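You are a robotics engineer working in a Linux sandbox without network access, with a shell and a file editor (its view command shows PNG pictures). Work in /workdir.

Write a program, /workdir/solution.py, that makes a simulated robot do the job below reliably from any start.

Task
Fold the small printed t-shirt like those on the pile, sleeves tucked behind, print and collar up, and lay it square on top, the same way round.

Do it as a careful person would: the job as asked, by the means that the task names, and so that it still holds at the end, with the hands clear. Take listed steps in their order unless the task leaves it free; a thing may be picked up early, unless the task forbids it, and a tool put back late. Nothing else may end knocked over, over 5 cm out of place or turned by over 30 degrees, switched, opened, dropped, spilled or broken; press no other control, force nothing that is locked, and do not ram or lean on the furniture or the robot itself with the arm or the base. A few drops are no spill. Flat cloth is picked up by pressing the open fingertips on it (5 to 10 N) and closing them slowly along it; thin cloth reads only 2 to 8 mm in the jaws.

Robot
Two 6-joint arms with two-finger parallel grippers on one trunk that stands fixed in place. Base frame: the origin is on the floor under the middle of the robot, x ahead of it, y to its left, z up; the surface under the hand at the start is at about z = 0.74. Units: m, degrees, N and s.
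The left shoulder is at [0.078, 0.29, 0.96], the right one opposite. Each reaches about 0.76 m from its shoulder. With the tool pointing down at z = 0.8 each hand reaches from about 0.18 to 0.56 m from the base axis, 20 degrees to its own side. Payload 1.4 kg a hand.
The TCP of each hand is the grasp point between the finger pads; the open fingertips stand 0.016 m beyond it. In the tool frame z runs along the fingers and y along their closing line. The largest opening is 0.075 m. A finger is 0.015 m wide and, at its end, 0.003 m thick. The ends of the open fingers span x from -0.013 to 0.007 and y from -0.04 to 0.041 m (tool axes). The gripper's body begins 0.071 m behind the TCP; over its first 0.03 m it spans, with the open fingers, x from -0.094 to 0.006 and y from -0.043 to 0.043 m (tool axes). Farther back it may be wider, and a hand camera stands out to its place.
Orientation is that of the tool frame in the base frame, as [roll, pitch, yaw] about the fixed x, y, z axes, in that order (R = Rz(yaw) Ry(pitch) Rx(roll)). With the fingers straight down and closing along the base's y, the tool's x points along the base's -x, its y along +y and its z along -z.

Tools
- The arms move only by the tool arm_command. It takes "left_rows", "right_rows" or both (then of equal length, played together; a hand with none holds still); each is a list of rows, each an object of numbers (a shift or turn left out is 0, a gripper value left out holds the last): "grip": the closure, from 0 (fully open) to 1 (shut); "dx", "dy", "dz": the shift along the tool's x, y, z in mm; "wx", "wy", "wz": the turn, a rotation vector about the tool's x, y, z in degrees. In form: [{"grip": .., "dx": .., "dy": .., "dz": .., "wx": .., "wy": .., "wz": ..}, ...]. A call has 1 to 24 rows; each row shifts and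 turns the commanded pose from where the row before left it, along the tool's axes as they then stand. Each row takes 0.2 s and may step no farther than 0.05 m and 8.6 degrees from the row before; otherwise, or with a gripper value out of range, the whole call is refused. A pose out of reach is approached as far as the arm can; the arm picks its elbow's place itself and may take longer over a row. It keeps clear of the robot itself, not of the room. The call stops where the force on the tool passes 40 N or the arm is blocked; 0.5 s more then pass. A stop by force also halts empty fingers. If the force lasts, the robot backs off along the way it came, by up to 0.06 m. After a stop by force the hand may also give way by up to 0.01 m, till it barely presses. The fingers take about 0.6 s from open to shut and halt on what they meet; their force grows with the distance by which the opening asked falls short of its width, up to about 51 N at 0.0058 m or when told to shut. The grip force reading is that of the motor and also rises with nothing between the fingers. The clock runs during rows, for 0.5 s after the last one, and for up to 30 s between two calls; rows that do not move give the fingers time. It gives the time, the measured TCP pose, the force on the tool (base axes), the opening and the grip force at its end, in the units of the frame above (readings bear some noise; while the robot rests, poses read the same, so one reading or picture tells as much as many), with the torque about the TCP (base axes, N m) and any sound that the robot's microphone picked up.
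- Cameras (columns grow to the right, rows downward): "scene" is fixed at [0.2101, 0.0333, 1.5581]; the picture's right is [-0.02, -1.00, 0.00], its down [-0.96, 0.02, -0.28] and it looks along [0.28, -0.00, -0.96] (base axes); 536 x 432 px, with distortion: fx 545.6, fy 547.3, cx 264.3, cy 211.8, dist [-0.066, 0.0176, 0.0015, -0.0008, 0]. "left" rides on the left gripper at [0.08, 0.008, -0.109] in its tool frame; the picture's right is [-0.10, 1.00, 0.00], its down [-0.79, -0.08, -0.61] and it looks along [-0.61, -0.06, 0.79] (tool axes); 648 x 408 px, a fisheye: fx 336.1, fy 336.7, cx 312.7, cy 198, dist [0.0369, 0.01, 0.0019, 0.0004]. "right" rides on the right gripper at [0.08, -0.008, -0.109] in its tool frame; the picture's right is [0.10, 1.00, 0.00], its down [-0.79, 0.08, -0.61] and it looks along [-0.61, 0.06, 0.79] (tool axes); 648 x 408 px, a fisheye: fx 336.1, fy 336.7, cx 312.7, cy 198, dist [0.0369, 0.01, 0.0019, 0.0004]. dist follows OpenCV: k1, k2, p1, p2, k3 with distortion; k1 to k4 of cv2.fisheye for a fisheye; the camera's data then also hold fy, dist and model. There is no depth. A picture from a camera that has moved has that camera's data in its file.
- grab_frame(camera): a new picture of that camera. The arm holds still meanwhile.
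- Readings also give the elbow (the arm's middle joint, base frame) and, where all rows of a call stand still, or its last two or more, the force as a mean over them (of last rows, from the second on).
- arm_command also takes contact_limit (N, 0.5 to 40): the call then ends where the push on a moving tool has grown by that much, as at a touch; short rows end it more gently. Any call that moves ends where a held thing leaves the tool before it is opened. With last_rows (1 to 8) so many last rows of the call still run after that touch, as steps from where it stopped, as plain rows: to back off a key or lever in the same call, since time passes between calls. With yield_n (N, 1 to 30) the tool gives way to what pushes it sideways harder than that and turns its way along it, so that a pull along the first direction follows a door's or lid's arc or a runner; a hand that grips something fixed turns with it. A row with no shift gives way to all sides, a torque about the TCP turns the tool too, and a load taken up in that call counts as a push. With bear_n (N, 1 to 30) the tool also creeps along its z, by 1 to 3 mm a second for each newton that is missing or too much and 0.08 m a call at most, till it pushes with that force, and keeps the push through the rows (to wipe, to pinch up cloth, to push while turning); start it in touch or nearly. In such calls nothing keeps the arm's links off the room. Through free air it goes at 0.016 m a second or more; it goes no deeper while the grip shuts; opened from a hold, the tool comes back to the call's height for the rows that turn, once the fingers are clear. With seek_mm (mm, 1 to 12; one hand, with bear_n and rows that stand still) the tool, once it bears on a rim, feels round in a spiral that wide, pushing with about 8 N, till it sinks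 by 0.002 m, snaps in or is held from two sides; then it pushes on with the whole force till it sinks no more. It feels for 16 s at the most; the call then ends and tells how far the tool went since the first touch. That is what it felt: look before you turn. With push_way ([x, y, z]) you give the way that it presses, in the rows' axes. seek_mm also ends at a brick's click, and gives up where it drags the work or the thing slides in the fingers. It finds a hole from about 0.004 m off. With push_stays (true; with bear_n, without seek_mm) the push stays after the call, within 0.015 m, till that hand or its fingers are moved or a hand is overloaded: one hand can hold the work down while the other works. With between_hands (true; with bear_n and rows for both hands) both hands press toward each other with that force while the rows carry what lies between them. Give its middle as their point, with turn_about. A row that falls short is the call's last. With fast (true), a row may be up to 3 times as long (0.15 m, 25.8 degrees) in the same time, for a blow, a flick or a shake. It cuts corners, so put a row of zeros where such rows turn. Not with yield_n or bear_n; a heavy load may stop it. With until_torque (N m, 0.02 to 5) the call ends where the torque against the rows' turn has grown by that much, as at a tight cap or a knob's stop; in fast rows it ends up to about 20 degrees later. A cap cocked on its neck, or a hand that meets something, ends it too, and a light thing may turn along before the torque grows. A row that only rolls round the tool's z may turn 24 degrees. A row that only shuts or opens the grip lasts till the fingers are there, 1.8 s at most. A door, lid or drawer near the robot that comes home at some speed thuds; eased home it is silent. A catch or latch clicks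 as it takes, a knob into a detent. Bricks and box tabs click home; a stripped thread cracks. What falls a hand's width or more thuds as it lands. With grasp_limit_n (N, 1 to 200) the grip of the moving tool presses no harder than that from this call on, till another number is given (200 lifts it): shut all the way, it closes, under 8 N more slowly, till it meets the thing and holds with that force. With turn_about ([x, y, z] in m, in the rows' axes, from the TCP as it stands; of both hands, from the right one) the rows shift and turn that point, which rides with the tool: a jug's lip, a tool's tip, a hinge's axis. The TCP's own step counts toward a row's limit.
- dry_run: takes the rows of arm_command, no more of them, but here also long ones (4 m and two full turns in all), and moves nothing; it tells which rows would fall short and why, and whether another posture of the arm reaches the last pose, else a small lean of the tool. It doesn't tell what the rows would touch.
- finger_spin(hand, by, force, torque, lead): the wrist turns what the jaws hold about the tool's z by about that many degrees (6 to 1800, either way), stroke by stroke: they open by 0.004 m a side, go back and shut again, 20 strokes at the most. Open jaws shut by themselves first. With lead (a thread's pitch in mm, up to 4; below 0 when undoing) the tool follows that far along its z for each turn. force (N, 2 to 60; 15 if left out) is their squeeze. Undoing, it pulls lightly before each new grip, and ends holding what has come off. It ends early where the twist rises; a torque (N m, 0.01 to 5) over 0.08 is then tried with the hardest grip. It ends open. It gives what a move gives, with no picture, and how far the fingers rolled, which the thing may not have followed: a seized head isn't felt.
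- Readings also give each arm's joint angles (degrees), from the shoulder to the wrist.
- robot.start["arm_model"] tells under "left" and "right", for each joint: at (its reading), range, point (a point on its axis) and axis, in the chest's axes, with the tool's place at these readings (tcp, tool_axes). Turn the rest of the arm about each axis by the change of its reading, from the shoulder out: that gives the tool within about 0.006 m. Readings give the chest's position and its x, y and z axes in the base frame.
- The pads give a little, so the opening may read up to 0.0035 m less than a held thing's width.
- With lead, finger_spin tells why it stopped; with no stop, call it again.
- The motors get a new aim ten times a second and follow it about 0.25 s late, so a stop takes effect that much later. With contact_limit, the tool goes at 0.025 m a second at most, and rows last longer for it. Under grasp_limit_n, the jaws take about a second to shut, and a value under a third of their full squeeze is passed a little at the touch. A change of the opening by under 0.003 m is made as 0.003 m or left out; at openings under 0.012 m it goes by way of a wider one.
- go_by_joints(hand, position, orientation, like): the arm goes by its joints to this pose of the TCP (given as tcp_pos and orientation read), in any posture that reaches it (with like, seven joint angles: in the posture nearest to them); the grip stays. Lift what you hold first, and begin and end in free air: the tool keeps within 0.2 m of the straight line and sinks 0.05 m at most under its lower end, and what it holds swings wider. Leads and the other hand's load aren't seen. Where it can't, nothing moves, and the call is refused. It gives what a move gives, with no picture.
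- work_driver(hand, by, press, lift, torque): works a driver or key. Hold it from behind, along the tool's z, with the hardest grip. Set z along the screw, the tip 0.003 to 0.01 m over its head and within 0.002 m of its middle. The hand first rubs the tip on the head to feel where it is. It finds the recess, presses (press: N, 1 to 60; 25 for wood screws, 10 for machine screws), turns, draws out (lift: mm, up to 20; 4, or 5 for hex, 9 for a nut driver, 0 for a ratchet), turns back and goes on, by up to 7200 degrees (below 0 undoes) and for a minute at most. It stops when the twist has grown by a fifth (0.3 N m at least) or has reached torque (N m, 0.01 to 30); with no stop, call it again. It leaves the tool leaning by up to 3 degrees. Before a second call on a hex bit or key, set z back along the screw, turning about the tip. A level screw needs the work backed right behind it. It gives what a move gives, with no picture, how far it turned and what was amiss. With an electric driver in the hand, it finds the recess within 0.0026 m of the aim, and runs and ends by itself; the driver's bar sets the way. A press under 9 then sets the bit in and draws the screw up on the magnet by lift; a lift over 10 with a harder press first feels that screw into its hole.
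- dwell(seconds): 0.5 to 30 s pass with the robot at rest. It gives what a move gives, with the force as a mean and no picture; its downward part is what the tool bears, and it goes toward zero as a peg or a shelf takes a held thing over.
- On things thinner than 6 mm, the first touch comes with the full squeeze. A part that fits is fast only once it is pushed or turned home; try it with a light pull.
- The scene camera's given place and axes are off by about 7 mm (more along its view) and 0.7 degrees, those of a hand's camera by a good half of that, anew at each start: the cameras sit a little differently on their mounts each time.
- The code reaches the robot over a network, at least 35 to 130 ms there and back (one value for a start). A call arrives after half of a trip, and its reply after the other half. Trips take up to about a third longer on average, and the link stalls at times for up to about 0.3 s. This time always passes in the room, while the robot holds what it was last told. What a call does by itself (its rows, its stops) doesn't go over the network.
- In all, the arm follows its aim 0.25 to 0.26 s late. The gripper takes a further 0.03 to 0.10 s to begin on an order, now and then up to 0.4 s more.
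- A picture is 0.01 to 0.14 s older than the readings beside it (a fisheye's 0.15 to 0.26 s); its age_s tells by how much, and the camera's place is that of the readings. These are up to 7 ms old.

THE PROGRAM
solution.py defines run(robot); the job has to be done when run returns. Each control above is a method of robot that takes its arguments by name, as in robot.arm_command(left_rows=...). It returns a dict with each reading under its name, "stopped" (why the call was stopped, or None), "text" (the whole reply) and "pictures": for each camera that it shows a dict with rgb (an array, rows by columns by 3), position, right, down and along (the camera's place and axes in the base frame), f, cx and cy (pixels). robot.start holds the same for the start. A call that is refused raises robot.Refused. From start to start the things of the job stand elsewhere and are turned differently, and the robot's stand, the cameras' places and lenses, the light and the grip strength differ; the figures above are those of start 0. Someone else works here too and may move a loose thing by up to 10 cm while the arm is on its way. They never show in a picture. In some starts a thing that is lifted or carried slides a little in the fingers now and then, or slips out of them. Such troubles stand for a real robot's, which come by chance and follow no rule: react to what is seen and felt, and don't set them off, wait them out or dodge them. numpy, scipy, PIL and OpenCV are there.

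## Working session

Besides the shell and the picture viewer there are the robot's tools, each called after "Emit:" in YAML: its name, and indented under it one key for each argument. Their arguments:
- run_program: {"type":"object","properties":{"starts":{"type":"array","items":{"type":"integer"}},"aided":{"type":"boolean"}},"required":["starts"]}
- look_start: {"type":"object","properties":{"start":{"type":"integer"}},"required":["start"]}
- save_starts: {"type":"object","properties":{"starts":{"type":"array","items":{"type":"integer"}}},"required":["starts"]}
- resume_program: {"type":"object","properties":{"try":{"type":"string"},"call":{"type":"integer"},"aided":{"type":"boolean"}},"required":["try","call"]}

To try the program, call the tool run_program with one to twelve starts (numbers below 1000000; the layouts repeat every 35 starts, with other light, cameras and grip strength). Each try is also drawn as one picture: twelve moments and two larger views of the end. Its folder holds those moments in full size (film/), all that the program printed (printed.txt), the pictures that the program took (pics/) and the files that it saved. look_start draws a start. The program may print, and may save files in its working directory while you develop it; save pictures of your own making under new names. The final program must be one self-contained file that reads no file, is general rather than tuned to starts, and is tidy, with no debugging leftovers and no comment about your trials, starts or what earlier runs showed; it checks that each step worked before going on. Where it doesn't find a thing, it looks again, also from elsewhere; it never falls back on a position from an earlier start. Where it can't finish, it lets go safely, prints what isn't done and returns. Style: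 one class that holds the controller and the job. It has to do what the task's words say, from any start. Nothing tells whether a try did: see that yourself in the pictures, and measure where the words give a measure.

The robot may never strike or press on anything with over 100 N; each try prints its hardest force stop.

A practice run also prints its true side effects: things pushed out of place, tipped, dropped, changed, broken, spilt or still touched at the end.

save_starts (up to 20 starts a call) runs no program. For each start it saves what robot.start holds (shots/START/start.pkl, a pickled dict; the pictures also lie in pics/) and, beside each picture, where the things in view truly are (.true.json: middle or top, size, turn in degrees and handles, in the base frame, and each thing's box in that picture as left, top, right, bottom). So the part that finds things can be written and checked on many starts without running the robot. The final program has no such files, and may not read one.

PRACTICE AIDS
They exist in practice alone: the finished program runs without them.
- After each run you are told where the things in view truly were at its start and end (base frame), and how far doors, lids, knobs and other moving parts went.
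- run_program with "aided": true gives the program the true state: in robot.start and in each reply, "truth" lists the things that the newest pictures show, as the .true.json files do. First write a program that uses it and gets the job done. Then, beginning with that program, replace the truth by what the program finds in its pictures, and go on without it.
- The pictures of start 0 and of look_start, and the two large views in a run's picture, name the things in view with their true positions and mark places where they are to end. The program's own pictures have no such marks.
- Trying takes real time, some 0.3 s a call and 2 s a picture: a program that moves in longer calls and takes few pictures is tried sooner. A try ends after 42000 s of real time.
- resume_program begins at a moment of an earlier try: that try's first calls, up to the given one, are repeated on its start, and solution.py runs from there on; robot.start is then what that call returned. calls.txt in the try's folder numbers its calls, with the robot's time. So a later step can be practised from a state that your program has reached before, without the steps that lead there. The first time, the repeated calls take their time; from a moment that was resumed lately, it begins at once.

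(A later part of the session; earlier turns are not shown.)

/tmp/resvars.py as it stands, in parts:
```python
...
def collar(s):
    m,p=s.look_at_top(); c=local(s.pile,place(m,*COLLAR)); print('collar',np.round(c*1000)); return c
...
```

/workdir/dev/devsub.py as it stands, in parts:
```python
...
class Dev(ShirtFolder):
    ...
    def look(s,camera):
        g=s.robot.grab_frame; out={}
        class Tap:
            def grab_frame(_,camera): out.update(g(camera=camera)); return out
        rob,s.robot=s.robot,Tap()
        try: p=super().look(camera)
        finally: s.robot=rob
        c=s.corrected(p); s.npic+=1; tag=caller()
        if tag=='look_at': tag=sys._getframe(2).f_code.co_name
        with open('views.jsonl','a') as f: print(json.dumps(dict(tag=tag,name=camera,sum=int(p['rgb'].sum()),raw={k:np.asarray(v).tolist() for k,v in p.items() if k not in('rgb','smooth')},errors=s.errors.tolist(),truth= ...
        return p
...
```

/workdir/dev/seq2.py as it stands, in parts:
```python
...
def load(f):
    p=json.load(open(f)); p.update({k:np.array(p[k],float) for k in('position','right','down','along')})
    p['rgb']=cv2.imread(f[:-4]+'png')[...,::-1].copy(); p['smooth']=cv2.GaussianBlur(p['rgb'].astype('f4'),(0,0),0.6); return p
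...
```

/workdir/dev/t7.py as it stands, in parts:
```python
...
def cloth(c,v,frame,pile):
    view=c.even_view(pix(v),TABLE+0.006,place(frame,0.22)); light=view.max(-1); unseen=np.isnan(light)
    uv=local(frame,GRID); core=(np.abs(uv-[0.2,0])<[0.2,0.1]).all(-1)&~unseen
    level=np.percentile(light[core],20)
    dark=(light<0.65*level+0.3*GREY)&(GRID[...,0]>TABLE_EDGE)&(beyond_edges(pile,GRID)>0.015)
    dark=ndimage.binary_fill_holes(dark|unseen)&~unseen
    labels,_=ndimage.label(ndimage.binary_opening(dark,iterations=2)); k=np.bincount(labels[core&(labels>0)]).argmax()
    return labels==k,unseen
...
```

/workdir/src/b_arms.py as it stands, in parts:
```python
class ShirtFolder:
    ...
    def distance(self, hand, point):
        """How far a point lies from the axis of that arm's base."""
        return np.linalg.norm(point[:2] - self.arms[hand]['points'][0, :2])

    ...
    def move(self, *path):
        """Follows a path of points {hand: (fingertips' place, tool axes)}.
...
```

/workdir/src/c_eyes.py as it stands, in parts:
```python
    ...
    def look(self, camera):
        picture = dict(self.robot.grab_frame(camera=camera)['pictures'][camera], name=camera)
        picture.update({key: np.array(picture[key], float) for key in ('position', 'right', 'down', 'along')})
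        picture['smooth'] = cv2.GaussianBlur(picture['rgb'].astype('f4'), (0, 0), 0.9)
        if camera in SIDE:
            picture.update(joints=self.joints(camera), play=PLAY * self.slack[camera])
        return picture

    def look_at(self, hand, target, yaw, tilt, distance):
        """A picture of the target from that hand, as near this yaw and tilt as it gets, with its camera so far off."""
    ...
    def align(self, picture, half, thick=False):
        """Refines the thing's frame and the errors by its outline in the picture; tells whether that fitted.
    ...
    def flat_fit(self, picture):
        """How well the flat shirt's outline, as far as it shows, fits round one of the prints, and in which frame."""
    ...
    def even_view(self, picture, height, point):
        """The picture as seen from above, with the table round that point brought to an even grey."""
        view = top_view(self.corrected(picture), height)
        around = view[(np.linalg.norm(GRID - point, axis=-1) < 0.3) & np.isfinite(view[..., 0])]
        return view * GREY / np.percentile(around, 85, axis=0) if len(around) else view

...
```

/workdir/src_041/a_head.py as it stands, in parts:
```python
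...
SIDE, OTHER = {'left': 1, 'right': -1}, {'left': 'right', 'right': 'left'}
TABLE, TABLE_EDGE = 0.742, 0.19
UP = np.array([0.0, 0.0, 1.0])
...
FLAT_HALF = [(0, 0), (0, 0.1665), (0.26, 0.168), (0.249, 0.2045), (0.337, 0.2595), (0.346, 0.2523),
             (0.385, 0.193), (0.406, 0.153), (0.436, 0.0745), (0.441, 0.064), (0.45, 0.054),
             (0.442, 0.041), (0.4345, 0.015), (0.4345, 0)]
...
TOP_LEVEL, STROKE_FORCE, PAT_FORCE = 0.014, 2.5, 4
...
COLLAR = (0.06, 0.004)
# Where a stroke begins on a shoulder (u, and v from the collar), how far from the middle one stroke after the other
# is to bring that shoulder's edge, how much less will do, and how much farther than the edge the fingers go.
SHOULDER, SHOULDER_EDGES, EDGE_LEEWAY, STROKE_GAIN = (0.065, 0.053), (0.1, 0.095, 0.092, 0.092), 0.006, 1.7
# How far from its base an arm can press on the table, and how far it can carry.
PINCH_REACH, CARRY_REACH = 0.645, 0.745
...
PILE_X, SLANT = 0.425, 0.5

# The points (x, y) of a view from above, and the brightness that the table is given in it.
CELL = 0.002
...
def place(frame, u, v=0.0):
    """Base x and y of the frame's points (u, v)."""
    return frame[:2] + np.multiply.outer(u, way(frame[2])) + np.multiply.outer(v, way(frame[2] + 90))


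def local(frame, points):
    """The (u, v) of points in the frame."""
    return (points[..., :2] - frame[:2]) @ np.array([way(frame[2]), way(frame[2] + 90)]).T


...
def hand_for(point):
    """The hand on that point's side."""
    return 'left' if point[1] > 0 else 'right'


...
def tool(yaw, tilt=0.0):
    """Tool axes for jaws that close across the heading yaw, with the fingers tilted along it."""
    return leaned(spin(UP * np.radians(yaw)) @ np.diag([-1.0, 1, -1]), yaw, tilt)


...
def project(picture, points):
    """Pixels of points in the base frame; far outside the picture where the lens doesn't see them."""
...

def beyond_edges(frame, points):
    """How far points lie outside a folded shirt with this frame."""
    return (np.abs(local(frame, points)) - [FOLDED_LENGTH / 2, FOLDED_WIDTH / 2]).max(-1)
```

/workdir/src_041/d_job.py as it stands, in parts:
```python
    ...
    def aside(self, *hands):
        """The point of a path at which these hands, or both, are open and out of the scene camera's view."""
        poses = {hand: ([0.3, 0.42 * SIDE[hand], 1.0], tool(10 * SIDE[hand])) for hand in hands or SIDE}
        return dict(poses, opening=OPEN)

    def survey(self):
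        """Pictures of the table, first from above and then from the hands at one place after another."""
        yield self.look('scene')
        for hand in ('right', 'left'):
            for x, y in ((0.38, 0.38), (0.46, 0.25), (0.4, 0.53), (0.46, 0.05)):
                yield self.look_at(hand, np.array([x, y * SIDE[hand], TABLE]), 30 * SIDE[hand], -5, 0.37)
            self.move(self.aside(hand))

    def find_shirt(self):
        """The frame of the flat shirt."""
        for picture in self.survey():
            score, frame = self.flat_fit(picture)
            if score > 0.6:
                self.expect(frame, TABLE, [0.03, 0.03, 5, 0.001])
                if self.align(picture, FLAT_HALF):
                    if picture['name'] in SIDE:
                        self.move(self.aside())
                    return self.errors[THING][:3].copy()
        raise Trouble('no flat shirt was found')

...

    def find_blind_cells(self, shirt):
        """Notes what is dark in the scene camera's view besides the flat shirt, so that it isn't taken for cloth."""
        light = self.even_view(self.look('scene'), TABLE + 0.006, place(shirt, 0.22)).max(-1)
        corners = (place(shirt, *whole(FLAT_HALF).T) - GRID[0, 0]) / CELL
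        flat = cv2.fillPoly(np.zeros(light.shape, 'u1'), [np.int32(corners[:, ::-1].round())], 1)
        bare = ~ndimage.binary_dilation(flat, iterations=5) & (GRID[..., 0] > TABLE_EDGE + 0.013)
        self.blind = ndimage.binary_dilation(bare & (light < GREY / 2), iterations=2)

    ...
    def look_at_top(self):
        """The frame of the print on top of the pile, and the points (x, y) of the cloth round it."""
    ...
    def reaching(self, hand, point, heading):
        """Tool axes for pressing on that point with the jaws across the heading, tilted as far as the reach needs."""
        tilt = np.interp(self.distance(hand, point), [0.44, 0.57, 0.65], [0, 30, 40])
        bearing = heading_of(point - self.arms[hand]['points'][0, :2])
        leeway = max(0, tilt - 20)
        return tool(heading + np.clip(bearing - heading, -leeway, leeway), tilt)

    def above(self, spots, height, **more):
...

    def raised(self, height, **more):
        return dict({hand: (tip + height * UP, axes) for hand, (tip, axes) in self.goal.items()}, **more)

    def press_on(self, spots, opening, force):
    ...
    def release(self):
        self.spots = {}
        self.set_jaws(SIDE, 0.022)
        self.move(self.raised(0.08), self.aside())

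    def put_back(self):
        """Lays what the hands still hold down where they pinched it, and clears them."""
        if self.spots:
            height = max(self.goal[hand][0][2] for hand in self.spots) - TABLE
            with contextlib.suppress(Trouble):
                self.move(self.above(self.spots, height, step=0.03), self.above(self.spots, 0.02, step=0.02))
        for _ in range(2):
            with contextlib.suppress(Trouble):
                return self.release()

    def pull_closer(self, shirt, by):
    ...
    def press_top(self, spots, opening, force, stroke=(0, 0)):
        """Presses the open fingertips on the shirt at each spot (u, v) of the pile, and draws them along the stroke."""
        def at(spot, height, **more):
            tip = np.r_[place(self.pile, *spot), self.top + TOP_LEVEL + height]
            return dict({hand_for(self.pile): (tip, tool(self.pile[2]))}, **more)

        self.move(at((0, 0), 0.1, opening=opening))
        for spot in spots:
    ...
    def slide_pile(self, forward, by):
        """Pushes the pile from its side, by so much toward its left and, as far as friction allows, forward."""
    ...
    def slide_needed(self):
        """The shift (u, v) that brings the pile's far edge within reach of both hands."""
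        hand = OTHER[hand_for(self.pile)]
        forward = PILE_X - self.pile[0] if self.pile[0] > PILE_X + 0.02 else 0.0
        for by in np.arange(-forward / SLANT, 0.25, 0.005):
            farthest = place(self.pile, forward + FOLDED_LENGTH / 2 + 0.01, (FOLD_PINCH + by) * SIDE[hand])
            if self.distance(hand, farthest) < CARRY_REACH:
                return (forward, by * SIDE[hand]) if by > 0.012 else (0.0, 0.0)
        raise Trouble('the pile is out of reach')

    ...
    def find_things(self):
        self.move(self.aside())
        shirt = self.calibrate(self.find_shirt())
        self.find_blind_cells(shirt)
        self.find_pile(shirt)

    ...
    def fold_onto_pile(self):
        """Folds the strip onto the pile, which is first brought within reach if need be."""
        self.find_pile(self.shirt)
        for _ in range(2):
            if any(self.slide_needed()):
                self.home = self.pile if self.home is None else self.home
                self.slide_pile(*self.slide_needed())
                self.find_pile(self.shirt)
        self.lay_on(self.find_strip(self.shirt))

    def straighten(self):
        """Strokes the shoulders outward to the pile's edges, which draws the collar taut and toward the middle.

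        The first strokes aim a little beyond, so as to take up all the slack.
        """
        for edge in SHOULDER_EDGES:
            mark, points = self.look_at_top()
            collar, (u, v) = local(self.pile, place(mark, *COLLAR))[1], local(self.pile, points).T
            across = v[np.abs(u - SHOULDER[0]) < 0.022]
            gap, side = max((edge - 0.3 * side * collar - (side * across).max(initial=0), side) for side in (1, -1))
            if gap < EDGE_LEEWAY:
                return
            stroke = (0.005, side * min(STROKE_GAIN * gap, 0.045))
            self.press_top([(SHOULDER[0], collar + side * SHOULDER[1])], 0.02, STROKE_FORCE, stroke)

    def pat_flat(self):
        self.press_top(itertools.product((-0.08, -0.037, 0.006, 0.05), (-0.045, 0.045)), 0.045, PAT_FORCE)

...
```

```bash
cd /workdir && python3 - <<'EOF'
def sub(f,a,b):
    s=open(f).read(); assert s.count(a)==1,(f,a); open(f,'w').write(s.replace(a,b))
J='src/d_job.py'; H='src/a_head.py'
sub(J,'''    def survey(self):
        """Pictures of the table, first from above and then from the hands at one place after another."""
        yield self.look('scene')
        for hand in ('right', 'left'):
            for x, y in ((0.38, 0.38), (0.46, 0.25), (0.4, 0.53), (0.46, 0.05)):
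                yield self.look_at(hand, np.array([x, y * SIDE[hand], TABLE]), 30 * SIDE[hand], -5, 0.37)
            self.move(self.aside(hand))
''','''    def survey(self, views):
        """Pictures of the table, first from above and then from each hand, in one of these views after another."""
        yield self.look('scene')
        for hand in ('right', 'left'):
            for x, y, yaw, tilt in views:
                yield self.look_at(hand, np.array([x, y * SIDE[hand], TABLE]), yaw * SIDE[hand], tilt, 0.37)
            self.move(self.aside(hand))
''')
sub(J,'''        for picture in self.survey():
            score, frame = self.flat_fit(picture)
            if score > 0.6:''','''        for picture in self.survey(SHIRT_VIEWS):
            score, frame = self.flat_fit(picture)
            if score > 0.5:''')
sub(J,'''        for picture in self.survey():
            for mark''','''        for picture in self.survey(PILE_VIEWS):
            for mark''')
sub(J,'''    def find_blind_cells(self, shirt):
        """Notes what is dark in the scene camera's view besides the flat shirt, so that it isn't taken for cloth."""
        light = self.even_view(self.look('scene'), TABLE + 0.006, place(shirt, 0.22)).max(-1)
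''','''    def calibrate_scene(self, shirt):
        """Does the same for the scene camera, and notes what else is dark to it, so that it isn't taken for cloth."""
        picture = self.look('scene')
        self.align(picture, FLAT_HALF)
        light = self.even_view(picture, TABLE + 0.006, place(shirt, 0.22)).max(-1)
''')
sub(J,'self.find_blind_cells(shirt)','self.calibrate_scene(shirt)')
sub(J,'''tilted as far as the reach needs."""
        tilt = np.interp(self.distance(hand, point), [0.44, 0.57, 0.65], [0, 30, 40])
''','''tilted as far as the reach needs.

        Close to the arm's base they are tilted the other way, which keeps the hand's camera off it.
        """
        tilt = np.interp(self.distance(hand, point), [0.15, 0.24, 0.44, 0.57, 0.65], [-27, 0, 0, 30, 40])
''')
sub(J,'''    def raised(self, height, **more):
        return dict({hand: (tip + height * UP, axes) for hand, (tip, axes) in self.goal.items()}, **more)
''','''    def raised(self, height, ahead=0.0, **more):
        return dict({hand: (tip + [ahead, 0, height], axes) for hand, (tip, axes) in self.goal.items()}, **more)
''')
sub(J,'''        for _ in range(2):
            with contextlib.suppress(Trouble):
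                return self.release()
''','''        # A hand that can't rise because of its own arm's base gets free by going ahead.
        for height, ahead in ((0, 0), (0.01, 0.04), (0.01, 0.04)):
            with contextlib.suppress(Trouble):
                self.move(self.raised(height, ahead))
                return self.release()
''')
sub(J,'''            tip = np.r_[place(self.pile, *spot), self.top + TOP_LEVEL + height]
            return dict({hand_for(self.pile): (tip, tool(self.pile[2]))}, **more)

''','''            hand, point = hand_for(self.pile), place(self.pile, *spot)
            pose = np.r_[point, self.top + TOP_LEVEL + height], self.reaching(hand, point, self.pile[2])
            return dict({hand: pose}, **more)

''')
sub(J,'''        """The shift (u, v) that brings the pile's far edge within reach of both hands."""
        hand = OTHER[hand_for(self.pile)]
        forward = PILE_X - self.pile[0] if self.pile[0] > PILE_X + 0.02 else 0.0
''','''        """The shift (u, v) that brings the pile's far edge within reach of both hands; only the first one slants."""
        hand = OTHER[hand_for(self.pile)]
        forward = PILE_X - self.pile[0] if self.pile[0] > PILE_X + 0.02 and self.home is None else 0.0
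''')
sub(J,'''            if any(self.slide_needed()):
                self.home = self.pile if self.home is None else self.home
                self.slide_pile(*self.slide_needed())
''','''            shift = self.slide_needed()
            if any(shift):
                self.home = self.pile if self.home is None else self.home
                self.slide_pile(*shift)
''')
s=open(J).read(); a=s.index('    def straighten'); b=s.index('    def pat_flat')
s=s[:a]+'''    def straighten(self):
        """Strokes one shoulder or the other outward till the upper half lies in the middle and its collar is taut."""
        for slack in COLLAR_SLACKS:
            mark, points = self.look_at_top()
            collar, (u, v) = local(self.pile, place(mark, *COLLAR))[1], local(self.pile, points).T
            across = np.clip(v[np.abs(u - SHOULDER[0]) < 0.022], -0.11, 0.11)
            off = 0.4 * collar + 0.3 * (across.max(initial=0) + across.min(initial=0))
            side, by = (-1 if off > 0 else 1), abs(off) + slack * buckled(u, v - collar)
            if by < LEEWAY:
                return
            stroke = (0.005, side * np.interp(by, *STROKES))
            self.press_top([(SHOULDER[0], collar + side * SHOULDER[1])], 0.02, STROKE_FORCE, stroke)

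'''+s[b:]
open(J,'w').write(s)
sub(H,'''# Where a stroke begins on a shoulder (u, and v from the collar), how far from the middle one stroke after the other
# is to bring that shoulder's edge, how much less will do, and how much farther than the edge the fingers go.
SHOULDER, SHOULDER_EDGES, EDGE_LEEWAY, STROKE_GAIN = (0.065, 0.053), (0.1, 0.095, 0.092, 0.092), 0.006, 1.7
''','''# Where a stroke begins on a shoulder (u, and v from the collar), the least and the most that it moves the cloth,
# and how far the fingers go for these.
SHOULDER, STROKES = (0.065, 0.053), ((0, 0.02), (0.008, 0.035))
# How far off the middle the upper half may lie, and how much one stroke after the other adds for a buckled collar.
LEEWAY, COLLAR_SLACKS = 0.006, (0.016, 0.014, 0.01, 0, 0)
''')
sub(H,'''# The points (x, y) of a view from above''','''# Where (x, and y toward its own side) and with what yaw and tilt a hand looks for the flat shirt and for the pile.
SHIRT_VIEWS = ((0.45, 0.04, -20, -10), (0.53, 0, 30, 22), (0.46, 0.16, 0, -5), (0.46, 0.3, 30, -5))
PILE_VIEWS = ((0.38, 0.38, 30, -5), (0.46, 0.25, 30, -5), (0.4, 0.53, 30, -5), (0.46, 0.05, 30, -5))
# The points (x, y) of a view from above''')
sub(H,'''def beyond_edges(frame''','''def buckled(u, v):
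    """Whether the neckline of cloth with these points, v from the collar's middle, has a bump in its hollow."""
    neckline = np.array([u[np.abs(v - across) < 0.002].max(initial=0) for across in np.linspace(-0.036, 0.036, 19)])
    return (neckline[4:-4] - (neckline[:-8] + neckline[8:]) / 2).max() > 0.0045


def beyond_edges(frame''')
EOF
dev/build.sh; awk 'length>120' src/*.py; python3 dev/fake.py 32 9 18 0 22 8 20 14 | grep -v '^The'; python3 - <<'EOF'
exec(open('/workdir/dev/vw.py').read())
for n in range(600,635):
    try: L=pickle.load(open(f'/tmp/looks/{n}.pkl','rb'))
    except Exception: continue
    if not L: continue
    k=max([i for i,l in enumerate(L) if l['stroke'] is not None],default=len(L)-2)+1; L=L[:k+1]; txt=[]
    for l,slack in zip(L,COLLAR_SLACKS+(0,)):
        F=l['pile']; collar=local(F,place(l['mark'],*COLLAR))[1]; u,v=local(F,l['pts']).T
        across = np.clip(v[np.abs(u - SHOULDER[0]) < 0.022], -0.11, 0.11); off = 0.4 * collar + 0.3 * (across.max(initial=0) + across.min(initial=0)); B=buckled(u,v-collar); by=abs(off)+slack*B
        txt.append('%3.0f%s new%4.0f old%4.0f'%(1000*off,'B' if B else ' ',0 if by<LEEWAY else -1000*np.sign(off)*np.interp(by,*STROKES),1000*l['stroke'][1][1] if l['stroke'] else 0))
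    print(n,' | '.join(txt))
EOF
```

```text
32 cpu 9 sim 256.6 lay_on@122 body-0; release@127 body2
9 cpu 8 sim 251.3 lay_on@115 body-0; release@120 body2
18 cpu 8 sim 255.6 lay_on@120 body-23; release@126 body-12
0 cpu 11 sim 317.5 slide0,60; slide-0,-66
22 cpu 12 sim 335.0 pull77; slide-47,94; slide47,-100
8 cpu 13 sim 325.0 slide0,175; slide0,-181
20 cpu 14 sim 336.6 pull47; slide0,155; slide-0,-161
14 cpu 10 sim 338.0 pull74; slide0,150; slide0,-156
600   9B new -35 old -44 |  -9  new  21 old  26 |   3  new   0 old -19 |  -4  new   0 old   0 |  -3  new   0 old   0
601  10  new -21 old -38 |  -5  new   0 old   0 |  -7  new  17 old   0
602  -5  new   0 old  30 |   9  new -20 old -23 |   3  new   0 old   0 |   3  new   0 old   0
603   2  new   0 old   0 |   1  new   0 old   0
604  -1B new  31 old  20 |  -8B new  35 old  21 |   1  new   0 old   0 |  -3  new   0 old   0
606  11  new -23 old -29 |   2  new   0 old   0 |   6  new   0 old   0
607  -6  new  16 old  13 |  -6  new   0 old   0 |  -5  new   0 old   0
608   3B new -34 old -17 |  -1B new  28 old   0 |  -1B new  23 old   0
609   7B new -35 old -30 |  -5  new   0 old  18 |   2  new   0 old   0 |   3  new   0 old   0
610   7B new -35 old -45 | -15  new  28 old  34 |   1  new   0 old   0 |   0  new   0 old   0
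611   1B new -31 old -16 |  -4  new   0 old   0 |  -3  new   0 old   0
612  14  new -27 old -45 |  -8  new  18 old  21 |   2  new   0 old   0 |   3  new   0 old   0
613  -9B new  35 old  39 |   0  new   0 old -19 |  -7B new  31 old  15 |  -4B new   0 old   0 |  -7B new  17 old   0
614   9B new -35 old -39 | -14  new  27 old  33 | -12  new  24 old  26 | -12  new  24 old   0 | -13  new  25 old   0
615  -2  new   0 old   0 |  -5  new   0 old   0
616  -2  new   0 old  27 |  12  new -24 old -38 |  -9  new  20 old  20 |  -3  new   0 old   0 |  -4  new   0 old   0
617   4  new   0 old -30 | -12  new  24 old  27 | -13  new  25 old  28 | -13  new  26 old   0 |  -9  new  20 old   0
618   1  new   0 old -24 |  -9  new  20 old  29 |   7  new -18 old -17 |   3  new   0 old   0 |   5  new   0 old   0
619  -1  new   0 old -17 |  -7  new  17 old   0 |  -5  new   0 old   0
620   9  new -20 old -29 |   0  new   0 old  14 |   3  new   0 old   0 |   2  new   0 old   0
621   2  new   0 old -17 |  -2  new   0 old   0 |  -6  new  17 old   0
622   4  new   0 old -19 |  -6  new   0 old  14 |  -2  new   0 old   0 |  -5  new   0 old   0
623  14  new -26 old -38 |  -4  new   0 old   0 |  -3  new   0 old   0
624  -9  new  21 old  32 |  -5  new   0 old   0 |  -5  new   0 old   0
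625  -1  new   0 old -21 |  -5  new   0 old   0 |  -6  new   0 old   0
626   7B new -35 old -43 | -14  new  27 old  33 |  -5  new   0 old   0 |  -2  new   0 old   0
627  -1  new   0 old -19 |  -8  new  19 old  21 |  -0  new   0 old   0
628  13B new -35 old -29 |   8  new -19 old   0 |   9  new -19 old   0
629  -3  new   0 old   0 |  -1  new   0 old   0
630 -13B new  35 old  38 |  -8  new  18 old  15 |  -8B new  33 old  12 |  -8  new  19 old   0 |  -8B new  19 old   0
632   8  new -19 old -45 | -14  new  27 old  17 | -11  new  22 old   0 | -11  new  22 old   0
633  12B new -35 old -44 | -10  new  21 old  32 |   3  new   0 old -10 |   1  new   0 old   0 |  -0  new   0 old   0
634  -0B new  30 old -26 | -17  new  31 old  31 |  -1  new   0 old   0 |  -2  new   0 old   0
```

```bash
cd /workdir && python3 - <<'EOF'
def sub(f,a,b):
    s=open(f).read(); assert s.count(a)==1,(f,a); open(f,'w').write(s.replace(a,b))
J='src/d_job.py'; H='src/a_head.py'
sub(J,'''            across = np.clip(v[np.abs(u - SHOULDER[0]) < 0.022], -0.11, 0.11)
            off = 0.4 * collar + 0.3 * (across.max(initial=0) + across.min(initial=0))
            side, by = (-1 if off > 0 else 1), abs(off) + slack * buckled(u, v - collar)
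''','''            across = v[np.abs(u - SHOULDER[0]) < 0.022]
            room = {side: max(0, FARTHEST_EDGE - (side * across).max(initial=0)) for side in (1, -1)}
            off = 0.4 * collar + 0.3 * (room[-1] - room[1])
            side = -1 if off > 0 else 1
            by = min(abs(off) + slack * buckled(u, v - collar), room[side])
''')
sub(H,'''# How far off the middle the upper half may lie, and how much one stroke after the other adds for a buckled collar.
LEEWAY, COLLAR_SLACKS = 0.006, (0.016, 0.014, 0.01, 0, 0)
''','''# How far off the middle the upper half may lie, how far out (v) its edges may be stroked,
# and how much one stroke after the other adds for a buckled collar.
LEEWAY, FARTHEST_EDGE, COLLAR_SLACKS = 0.006, 0.107, (0.016, 0.014, 0.01, 0, 0)
''')
EOF
cat > dev/v10.py <<'EOF'
VARS={603:dict(CUT=0.5),616:dict(CUT=0.44)}
CUT=None
_look=Dev.look
def look(s,camera):
    p=_look(s,camera)
    if camera=='scene' and CUT:
        a,b,e=project(p,np.array([[CUT,-.1,TABLE],[CUT,.1,TABLE],[0.25,0,TABLE]])); rows,cols=np.mgrid[:p['rgb'].shape[0],:p['rgb'].shape[1]]
        sd=lambda x,y:(b[0]-a[0])*(y-a[1])-(b[1]-a[1])*(x-a[0]); p['smooth'][sd(cols,rows)*sd(*e)<0]=np.nan
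    return p
_caller=caller
def caller():
    f=sys._getframe(2); o=[]
    while f and f.f_code.co_name!='run':
        if f.f_code.co_name not in('move','set_jaws','send','look','wrapped','carry'): o.append(f.f_code.co_name)
        f=f.f_back
    return o[0] if o else 'run'
Dev.look=look
EOF
sed -i "s/if tag=='look_at': tag=sys._getframe(2).f_code.co_name/if tag=='look_at': tag=[f.name for f in traceback.extract_stack() if f.name not in('look','look_at')][-1]/" dev/devsub.py
dev/build.sh dev/v10.py; awk 'length>120' src/*.py; python3 dev/fake.py 18 1
```

```text
The shirt lies folded on the pile.
The shirt lies folded on the pile.
18 cpu 10 sim 255.6 lay_on@120 body-23; release@126 body-12
1 cpu 8 sim 255.8 lay_on@121 body5
```

Emit:
run_program:
  starts: [627,630,631,632,608,613,626,534,614,628,603,616]
  aided: true

```text
start 627: the program ran to its end; ended at 209 s after 111 calls; force stops 0; side effects: none; picture: runs/048_start627/film.png
truly, at the start (base frame, m): small printed t-shirt middle [0.476, 0.024, 0.742], its own corners (two of the hem, then the upper outer ends) [[0.251, 0.199, 0.742], [0.239, -0.134, 0.742], [0.582, -0.233, 0.743], [0.6, 0.272, 0.743]], the middle of its top edge [0.679, 0.016, 0.742], 100% lying open; folded printed t-shirt middle [0.306, -0.345, 0.792], turned -87.0 degrees; folded printed t-shirt middle [0.312, -0.348, 0.771], turned -85.0 degrees; folded printed t-shirt middle [0.318, -0.344, 0.75], turned -88.0 degrees
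truly, at the end (base frame, m): small printed t-shirt middle [0.292, -0.342, 0.816], its own corners (two of the hem, then the upper outer ends) [[0.376, -0.339, 0.807], [0.391, -0.384, 0.813], [0.31, -0.345, 0.816], [0.378, -0.336, 0.819]], the middle of its top edge [0.399, -0.34, 0.807], 26% lying open; folded printed t-shirt middle [0.306, -0.345, 0.792], turned -87.0 degrees; folded printed t-shirt middle [0.312, -0.348, 0.771], turned -85.0 degrees; folded printed t-shirt middle [0.318, -0.344, 0.75], turned -88.0 degrees; banded t-shirt roll middle [0.422, -0.598, 0.76], turned -89.0 degrees
truly, parts that move: brown carton left bottom flap turns from 90 (shut) to 0 (open) degrees: 0 at the start, 0 to 0 on the way, 0 at the end; brown carton left wall turns from 90 (shut) to 0 (open) degrees: 2 at the start, 2 to 2 on the way, 2 at the end
The shirt lies folded on the pile.

start 630: the program ran to its end; ended at 279 s after 139 calls; force stops 0; side effects: none; picture: runs/048_start630/film.png
truly, at the start (base frame, m): small printed t-shirt middle [0.454, 0.096, 0.742], its own corners (two of the hem, then the upper outer ends) [[0.226, 0.268, 0.742], [0.219, -0.065, 0.742], [0.563, -0.159, 0.743], [0.575, 0.345, 0.743]], the middle of its top edge [0.657, 0.091, 0.742], 100% lying open; folded printed t-shirt middle [0.435, -0.326, 0.792], turned -99.0 degrees; folded printed t-shirt middle [0.437, -0.34, 0.771], turned -98.0 degrees; folded printed t-shirt middle [0.443, -0.335, 0.75], turned -101.0 degrees
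truly, at the end (base frame, m): small printed t-shirt middle [0.432, -0.322, 0.816], its own corners (two of the hem, then the upper outer ends) [[0.485, -0.316, 0.809], [0.521, -0.356, 0.807], [0.457, -0.33, 0.809], [0.508, -0.364, 0.815]], the middle of its top edge [0.545, -0.352, 0.804], 27% lying open; folded printed t-shirt middle [0.438, -0.323, 0.792], turned -100.0 degrees; folded printed t-shirt middle [0.441, -0.331, 0.771], turned -98.0 degrees; folded printed t-shirt middle [0.446, -0.333, 0.75], turned -100.0 degrees; banded t-shirt roll middle [0.472, -0.548, 0.76], turned -89.0 degrees
truly, parts that move: brown carton left bottom flap turns from 90 (shut) to 0 (open) degrees: 0 at the start, 0 to 0 on the way, 0 at the end; brown carton front bottom flap turns from 90 (shut) to 0 (open) degrees: 0 at the start, 0 to 0 on the way, 0 at the end; brown carton left wall turns from 90 (shut) to 0 (open) degrees: 2 at the start, 2 to 2 on the way, 2 at the end; brown carton left top flap turns from 90 (shut) to 0 (open) degrees: 0 at the start, 0 to 0 on the way, 0 at the end; brown carton front top flap turns from 90 (shut) to 0 (open) degrees: 0 at the start, 0 to 0 on the way, 0 at the end
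The shirt lies folded on the pile.

start 631: the program ran to its end; ended at 210 s after 111 calls; force stops 0; side effects: none; picture: runs/048_start631/film.png
truly, at the start (base frame, m): small printed t-shirt middle [0.448, 0.034, 0.742], its own corners (two of the hem, then the upper outer ends) [[0.245, 0.235, 0.742], [0.193, -0.094, 0.742], [0.522, -0.233, 0.743], [0.6, 0.265, 0.743]], the middle of its top edge [0.648, 0.003, 0.742], 100% lying open; folded printed t-shirt middle [0.318, -0.342, 0.792], turned -89.0 degrees; folded printed t-shirt middle [0.324, -0.348, 0.771], turned -88.0 degrees; folded printed t-shirt middle [0.327, -0.344, 0.75], turned -91.0 degrees
truly, at the end (base frame, m): small printed t-shirt middle [0.301, -0.344, 0.815], its own corners (two of the hem, then the upper outer ends) [[0.385, -0.309, 0.807], [0.395, -0.404, 0.809], [0.333, -0.355, 0.815], [0.375, -0.347, 0.806]], the middle of its top edge [0.417, -0.345, 0.804], 29% lying open; folded printed t-shirt middle [0.318, -0.342, 0.792], turned -89.0 degrees; folded printed t-shirt middle [0.324, -0.348, 0.771], turned -88.0 degrees; folded printed t-shirt middle [0.327, -0.344, 0.75], turned -91.0 degrees; banded t-shirt roll middle [0.422, -0.598, 0.76], turned -89.0 degrees
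truly, parts that move: brown carton left bottom flap turns from 90 (shut) to 0 (open) degrees: 0 at the start, 0 to 0 on the way, 0 at the end; brown carton left wall turns from 90 (shut) to 0 (open) degrees: 2 at the start, 2 to 2 on the way, 2 at the end
The shirt lies folded on the pile.

start 632: the program ran to its end; ended at 228 s after 118 calls; force stops 0; side effects: none; picture: runs/048_start632/film.png
truly, at the start (base frame, m): small printed t-shirt middle [0.513, 0.005, 0.742], its own corners (two of the hem, then the upper outer ends) [[0.289, 0.182, 0.742], [0.274, -0.151, 0.742], [0.616, -0.252, 0.743], [0.639, 0.252, 0.743]], the middle of its top edge [0.716, -0.004, 0.742], 100% lying open; folded printed t-shirt middle [0.346, -0.385, 0.792], turned -87.0 degrees; folded printed t-shirt middle [0.353, -0.388, 0.771], turned -86.0 degrees; folded printed t-shirt middle [0.358, -0.384, 0.75], turned -89.0 degrees
truly, at the end (base frame, m): small printed t-shirt middle [0.328, -0.381, 0.815], its own corners (two of the hem, then the upper outer ends) [[0.404, -0.323, 0.808], [0.428, -0.43, 0.812], [0.362, -0.381, 0.812], [0.389, -0.406, 0.815]], the middle of its top edge [0.438, -0.373, 0.804], 28% lying open; folded printed t-shirt middle [0.346, -0.385, 0.792], turned -87.0 degrees; folded printed t-shirt middle [0.353, -0.388, 0.771], turned -86.0 degrees; folded printed t-shirt middle [0.358, -0.384, 0.75], turned -89.0 degrees; banded t-shirt roll middle [0.422, -0.598, 0.76], turned -89.0 degrees
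truly, parts that move: brown carton left bottom flap turns from 90 (shut) to 0 (open) degrees: 0 at the start, 0 to 0 on the way, 0 at the end; brown carton left wall turns from 90 (shut) to 0 (open) degrees: 2 at the start, 2 to 2 on the way, 2 at the end; brown carton front bottom flap turns from 90 (shut) to 0 (open) degrees: 0 at the start, 0 to 0 on the way, 0 at the end; brown carton left top flap turns from 90 (shut) to 0 (open) degrees: 0 at the start, 0 to 0 on the way, 0 at the end
The shirt lies folded on the pile.

start 608: the program ran to its end; ended at 233 s after 118 calls; force stops 0; side effects: none; picture: runs/048_start608/film.png
truly, at the start (base frame, m): small printed t-shirt middle [0.478, 0.087, 0.742], its own corners (two of the hem, then the upper outer ends) [[0.239, 0.243, 0.742], [0.254, -0.089, 0.742], [0.604, -0.159, 0.743], [0.581, 0.345, 0.743]], the middle of its top edge [0.681, 0.097, 0.742], 100% lying open; folded printed t-shirt middle [0.378, -0.337, 0.792], turned -80.0 degrees; folded printed t-shirt middle [0.384, -0.338, 0.771], turned -78.0 degrees; folded printed t-shirt middle [0.389, -0.33, 0.75], turned -81.0 degrees
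truly, at the end (base frame, m): small printed t-shirt middle [0.366, -0.339, 0.816], its own corners (two of the hem, then the upper outer ends) [[0.434, -0.293, 0.811], [0.463, -0.36, 0.814], [0.392, -0.302, 0.82], [0.421, -0.37, 0.818]], the middle of its top edge [0.481, -0.322, 0.804], 28% lying open; folded printed t-shirt middle [0.378, -0.337, 0.792], turned -80.0 degrees; folded printed t-shirt middle [0.384, -0.338, 0.771], turned -78.0 degrees; folded printed t-shirt middle [0.389, -0.33, 0.75], turned -81.0 degrees; banded t-shirt roll middle [0.472, -0.548, 0.76], turned -89.0 degrees
truly, parts that move: brown carton left bottom flap turns from 90 (shut) to 0 (open) degrees: 0 at the start, 0 to 0 on the way, 0 at the end; brown carton left wall turns from 90 (shut) to 0 (open) degrees: 2 at the start, 2 to 2 on the way, 2 at the end; brown carton front bottom flap turns from 90 (shut) to 0 (open) degrees: 0 at the start, 0 to 0 on the way, 0 at the end; brown carton left top flap turns from 90 (shut) to 0 (open) degrees: 0 at the start, 0 to 0 on the way, 0 at the end
The shirt lies folded on the pile.

start 613: the program ran to its end; ended at 273 s after 142 calls; force stops 0; side effects: none; picture: runs/048_start613/film.png
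truly, at the start (base frame, m): small printed t-shirt middle [0.43, 0.074, 0.742], its own corners (two of the hem, then the upper outer ends) [[0.222, 0.269, 0.742], [0.179, -0.061, 0.742], [0.511, -0.191, 0.743], [0.576, 0.31, 0.743]], the middle of its top edge [0.631, 0.048, 0.742], 100% lying open; folded printed t-shirt middle [0.288, -0.271, 0.792], turned -87.0 degrees; folded printed t-shirt middle [0.294, -0.275, 0.771], turned -86.0 degrees; folded printed t-shirt middle [0.299, -0.27, 0.75], turned -88.0 degrees
truly, at the end (base frame, m): small printed t-shirt middle [0.29, -0.266, 0.814], its own corners (two of the hem, then the upper outer ends) [[0.37, -0.233, 0.807], [0.352, -0.328, 0.81], [0.329, -0.295, 0.81], [0.356, -0.252, 0.807]], the middle of its top edge [0.408, -0.263, 0.788], 28% lying open; folded printed t-shirt middle [0.288, -0.271, 0.792], turned -87.0 degrees; folded printed t-shirt middle [0.294, -0.275, 0.771], turned -86.0 degrees; folded printed t-shirt middle [0.299, -0.27, 0.75], turned -88.0 degrees; banded t-shirt roll middle [0.422, -0.548, 0.76], turned -89.0 degrees; brown carton left bottom flap middle [0.43, -0.73, 0.748], turned to 0.0 degrees (shut 90.0, open 0.0)
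truly, parts that move: brown carton left bottom flap turns from 90 (shut) to 0 (open) degrees: 0 at the start, 0 to 0 on the way, 0 at the end
The shirt lies folded on the pile.

start 626: the program ran to its end; ended at 313 s after 161 calls; force stops 0; side effects: none; picture: runs/048_start626/film.png
truly, at the start (base frame, m): small printed t-shirt middle [0.488, 0.082, 0.742], its own corners (two of the hem, then the upper outer ends) [[0.245, 0.231, 0.742], [0.27, -0.101, 0.742], [0.621, -0.161, 0.743], [0.583, 0.343, 0.743]], the middle of its top edge [0.69, 0.098, 0.742], 100% lying open; folded printed t-shirt middle [0.398, -0.325, 0.792], turned -91.0 degrees; folded printed t-shirt middle [0.402, -0.333, 0.771], turned -90.0 degrees; folded printed t-shirt middle [0.407, -0.329, 0.75], turned -93.0 degrees
truly, at the end (base frame, m): small printed t-shirt middle [0.392, -0.328, 0.817], its own corners (two of the hem, then the upper outer ends) [[0.446, -0.309, 0.807], [0.485, -0.362, 0.815], [0.419, -0.325, 0.818], [0.448, -0.308, 0.813]], the middle of its top edge [0.509, -0.331, 0.804], 27% lying open; folded printed t-shirt middle [0.398, -0.325, 0.792], turned -91.0 degrees; folded printed t-shirt middle [0.402, -0.333, 0.771], turned -90.0 degrees; folded printed t-shirt middle [0.407, -0.329, 0.75], turned -93.0 degrees; banded t-shirt roll middle [0.472, -0.548, 0.76], turned -89.0 degrees
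truly, parts that move: brown carton left bottom flap turns from 90 (shut) to 0 (open) degrees: 0 at the start, 0 to 0 on the way, 0 at the end; brown carton left wall turns from 90 (shut) to 0 (open) degrees: 2 at the start, 2 to 2 on the way, 2 at the end; brown carton front bottom flap turns from 90 (shut) to 0 (open) degrees: 0 at the start, 0 to 0 on the way, 0 at the end; brown carton left top flap turns from 90 (shut) to 0 (open) degrees: 0 at the start, 0 to 0 on the way, 0 at the end; brown carton front top flap turns from 90 (shut) to 0 (open) degrees: 0 at the start, 0 to 0 on the way, 0 at the end
The shirt lies folded on the pile.

start 534: the program ran to its end; ended at 200 s after 106 calls; force stops 0; side effects: none; picture: runs/048_start534/film.png
truly, at the start (base frame, m): small printed t-shirt middle [0.441, 0.107, 0.742], its own corners (two of the hem, then the upper outer ends) [[0.22, 0.287, 0.742], [0.2, -0.046, 0.742], [0.541, -0.152, 0.743], [0.571, 0.352, 0.743]], the middle of its top edge [0.644, 0.095, 0.742], 100% lying open; folded printed t-shirt middle [0.306, -0.301, 0.792], turned -87.0 degrees; folded printed t-shirt middle [0.313, -0.304, 0.771], turned -85.0 degrees; folded printed t-shirt middle [0.318, -0.3, 0.75], turned -88.0 degrees
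truly, at the end (base frame, m): small printed t-shirt middle [0.294, -0.3, 0.815], its own corners (two of the hem, then the upper outer ends) [[0.373, -0.277, 0.806], [0.397, -0.369, 0.809], [0.323, -0.297, 0.822], [0.352, -0.29, 0.807]], the middle of its top edge [0.407, -0.3, 0.804], 28% lying open; folded printed t-shirt middle [0.306, -0.301, 0.792], turned -87.0 degrees; folded printed t-shirt middle [0.313, -0.304, 0.771], turned -85.0 degrees; folded printed t-shirt middle [0.318, -0.3, 0.75], turned -88.0 degrees; banded t-shirt roll middle [0.422, -0.548, 0.76], turned -89.0 degrees; brown carton left bottom flap middle [0.43, -0.73, 0.748], turned to 0.0 degrees (shut 90.0, open 0.0)
truly, parts that move: brown carton left bottom flap turns from 90 (shut) to 0 (open) degrees: 0 at the start, 0 to 0 on the way, 0 at the end; brown carton left wall turns from 90 (shut) to 0 (open) degrees: 2 at the start, 2 to 2 on the way, 2 at the end; brown carton front bottom flap turns from 90 (shut) to 0 (open) degrees: 0 at the start, 0 to 0 on the way, 0 at the end
The shirt lies folded on the pile.

start 614: the program ran to its end; ended at 315 s after 156 calls; force stops 0; side effects: none; picture: runs/048_start614/film.png
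truly, at the start (base frame, m): small printed t-shirt middle [0.522, -0.001, 0.742], its own corners (two of the hem, then the upper outer ends) [[0.3, 0.178, 0.742], [0.282, -0.155, 0.742], [0.623, -0.26, 0.743], [0.651, 0.244, 0.743]], the middle of its top edge [0.725, -0.013, 0.742], 100% lying open; folded printed t-shirt middle [0.371, -0.412, 0.792], turned -107.0 degrees; folded printed t-shirt middle [0.371, -0.423, 0.771], turned -106.0 degrees; folded printed t-shirt middle [0.378, -0.417, 0.75], turned -108.0 degrees
truly, at the end (base frame, m): small printed t-shirt middle [0.36, -0.408, 0.815], its own corners (two of the hem, then the upper outer ends) [[0.436, -0.43, 0.81], [0.445, -0.469, 0.807], [0.372, -0.418, 0.835], [0.402, -0.416, 0.811]], the middle of its top edge [0.468, -0.445, 0.804], 27% lying open; folded printed t-shirt middle [0.375, -0.412, 0.792], turned -107.0 degrees; folded printed t-shirt middle [0.378, -0.417, 0.771], turned -106.0 degrees; folded printed t-shirt middle [0.382, -0.416, 0.75], turned -107.0 degrees; banded t-shirt roll middle [0.472, -0.648, 0.76], turned -89.0 degrees
truly, parts that move: brown carton left bottom flap turns from 90 (shut) to 0 (open) degrees: 0 at the start, 0 to 0 on the way, 0 at the end; brown carton front bottom flap turns from 90 (shut) to 0 (open) degrees: 0 at the start, 0 to 0 on the way, 0 at the end; brown carton left wall turns from 90 (shut) to 0 (open) degrees: 2 at the start, 2 to 2 on the way, 2 at the end
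The shirt lies folded on the pile.

start 628: the program ran to its end; ended at 296 s after 149 calls; force stops 0; side effects: none; picture: runs/048_start628/film.png
truly, at the start (base frame, m): small printed t-shirt middle [0.428, -0.054, 0.742], its own corners (two of the hem, then the upper outer ends) [[0.191, 0.105, 0.742], [0.202, -0.228, 0.742], [0.551, -0.302, 0.742], [0.534, 0.202, 0.743]], the middle of its top edge [0.631, -0.047, 0.742], 100% lying open; folded printed t-shirt middle [0.319, -0.464, 0.792], turned -94.0 degrees; folded printed t-shirt middle [0.322, -0.474, 0.771], turned -93.0 degrees; folded printed t-shirt middle [0.328, -0.47, 0.75], turned -96.0 degrees
truly, at the end (base frame, m): small printed t-shirt middle [0.309, -0.464, 0.815], its own corners (two of the hem, then the upper outer ends) [[0.392, -0.42, 0.807], [0.376, -0.523, 0.806], [0.377, -0.466, 0.81], [0.37, -0.482, 0.809]], the middle of its top edge [0.42, -0.462, 0.805], 29% lying open; folded printed t-shirt middle [0.323, -0.468, 0.792], turned -96.0 degrees; folded printed t-shirt middle [0.326, -0.474, 0.771], turned -96.0 degrees; folded printed t-shirt middle [0.329, -0.474, 0.75], turned -96.0 degrees; banded t-shirt roll middle [0.422, -0.698, 0.76], turned -89.0 degrees
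truly, parts that move: brown carton left bottom flap turns from 90 (shut) to 0 (open) degrees: 0 at the start, 0 to 0 on the way, 0 at the end; brown carton front bottom flap turns from 90 (shut) to 0 (open) degrees: 0 at the start, 0 to 0 on the way, 0 at the end; brown carton left wall turns from 90 (shut) to 0 (open) degrees: 2 at the start, 2 to 2 on the way, 2 at the end; brown carton left top flap turns from 90 (shut) to 0 (open) degrees: 0 at the start, 0 to 0 on the way, 0 at the end
The shirt lies folded on the pile.

start 603: the program ran to its end; ended at 344 s after 166 calls; force stops 0; side effects: none; picture: runs/048_start603/film.png
truly, at the start (base frame, m): small printed t-shirt middle [0.445, -0.07, 0.742], its own corners (two of the hem, then the upper outer ends) [[0.204, 0.082, 0.742], [0.225, -0.25, 0.742], [0.575, -0.314, 0.743], [0.544, 0.189, 0.743]], the middle of its top edge [0.648, -0.057, 0.742], 100% lying open; folded printed t-shirt middle [0.438, -0.482, 0.792], turned -88.0 degrees; folded printed t-shirt middle [0.445, -0.487, 0.771], turned -87.0 degrees; folded printed t-shirt middle [0.448, -0.483, 0.75], turned -90.0 degrees
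truly, at the end (base frame, m): small printed t-shirt middle [0.439, -0.481, 0.815], its own corners (two of the hem, then the upper outer ends) [[0.506, -0.428, 0.807], [0.517, -0.515, 0.807], [0.506, -0.46, 0.814], [0.479, -0.468, 0.823]], the middle of its top edge [0.559, -0.471, 0.804], 29% lying open; folded printed t-shirt middle [0.444, -0.485, 0.792], turned -87.0 degrees; folded printed t-shirt middle [0.451, -0.483, 0.771], turned -87.0 degrees; folded printed t-shirt middle [0.454, -0.48, 0.75], turned -86.0 degrees; banded t-shirt roll middle [0.422, -0.698, 0.76], turned -89.0 degrees
truly, parts that move: brown carton left bottom flap turns from 90 (shut) to 0 (open) degrees: 0 at the start, 0 to 0 on the way, 0 at the end; brown carton left wall turns from 90 (shut) to 0 (open) degrees: 2 at the start, 2 to 2 on the way, 2 at the end; brown carton front bottom flap turns from 90 (shut) to 0 (open) degrees: 0 at the start, 0 to 0 on the way, 0 at the end; brown carton left top flap turns from 90 (shut) to 0 (open) degrees: 0 at the start, 0 to 0 on the way, 0 at the end; brown carton front top flap turns from 90 (shut) to 0 (open) degrees: 0 at the start, 0 to 0 on the way, 0 at the end
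The shirt lies folded on the pile.

start 616: the program ran to its end; ended at 255 s after 135 calls; force stops 0; side effects: none; picture: runs/048_start616/film.png
truly, at the start (base frame, m): small printed t-shirt middle [0.477, -0.022, 0.742], its own corners (two of the hem, then the upper outer ends) [[0.268, 0.172, 0.742], [0.227, -0.158, 0.742], [0.558, -0.285, 0.743], [0.622, 0.214, 0.743]], the middle of its top edge [0.678, -0.047, 0.742], 100% lying open; folded printed t-shirt middle [0.297, -0.36, 0.792], turned -88.0 degrees; folded printed t-shirt middle [0.304, -0.365, 0.771], turned -87.0 degrees; folded printed t-shirt middle [0.307, -0.361, 0.75], turned -90.0 degrees
truly, at the end (base frame, m): small printed t-shirt middle [0.287, -0.36, 0.817], its own corners (two of the hem, then the upper outer ends) [[0.347, -0.345, 0.805], [0.368, -0.387, 0.804], [0.328, -0.385, 0.817], [0.353, -0.354, 0.804]], the middle of its top edge [0.402, -0.354, 0.804], 28% lying open; folded printed t-shirt middle [0.297, -0.36, 0.792], turned -88.0 degrees; folded printed t-shirt middle [0.303, -0.365, 0.771], turned -87.0 degrees; folded printed t-shirt middle [0.307, -0.361, 0.75], turned -90.0 degrees; banded t-shirt roll middle [0.422, -0.648, 0.76], turned -89.0 degrees
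The shirt lies folded on the pile.
```

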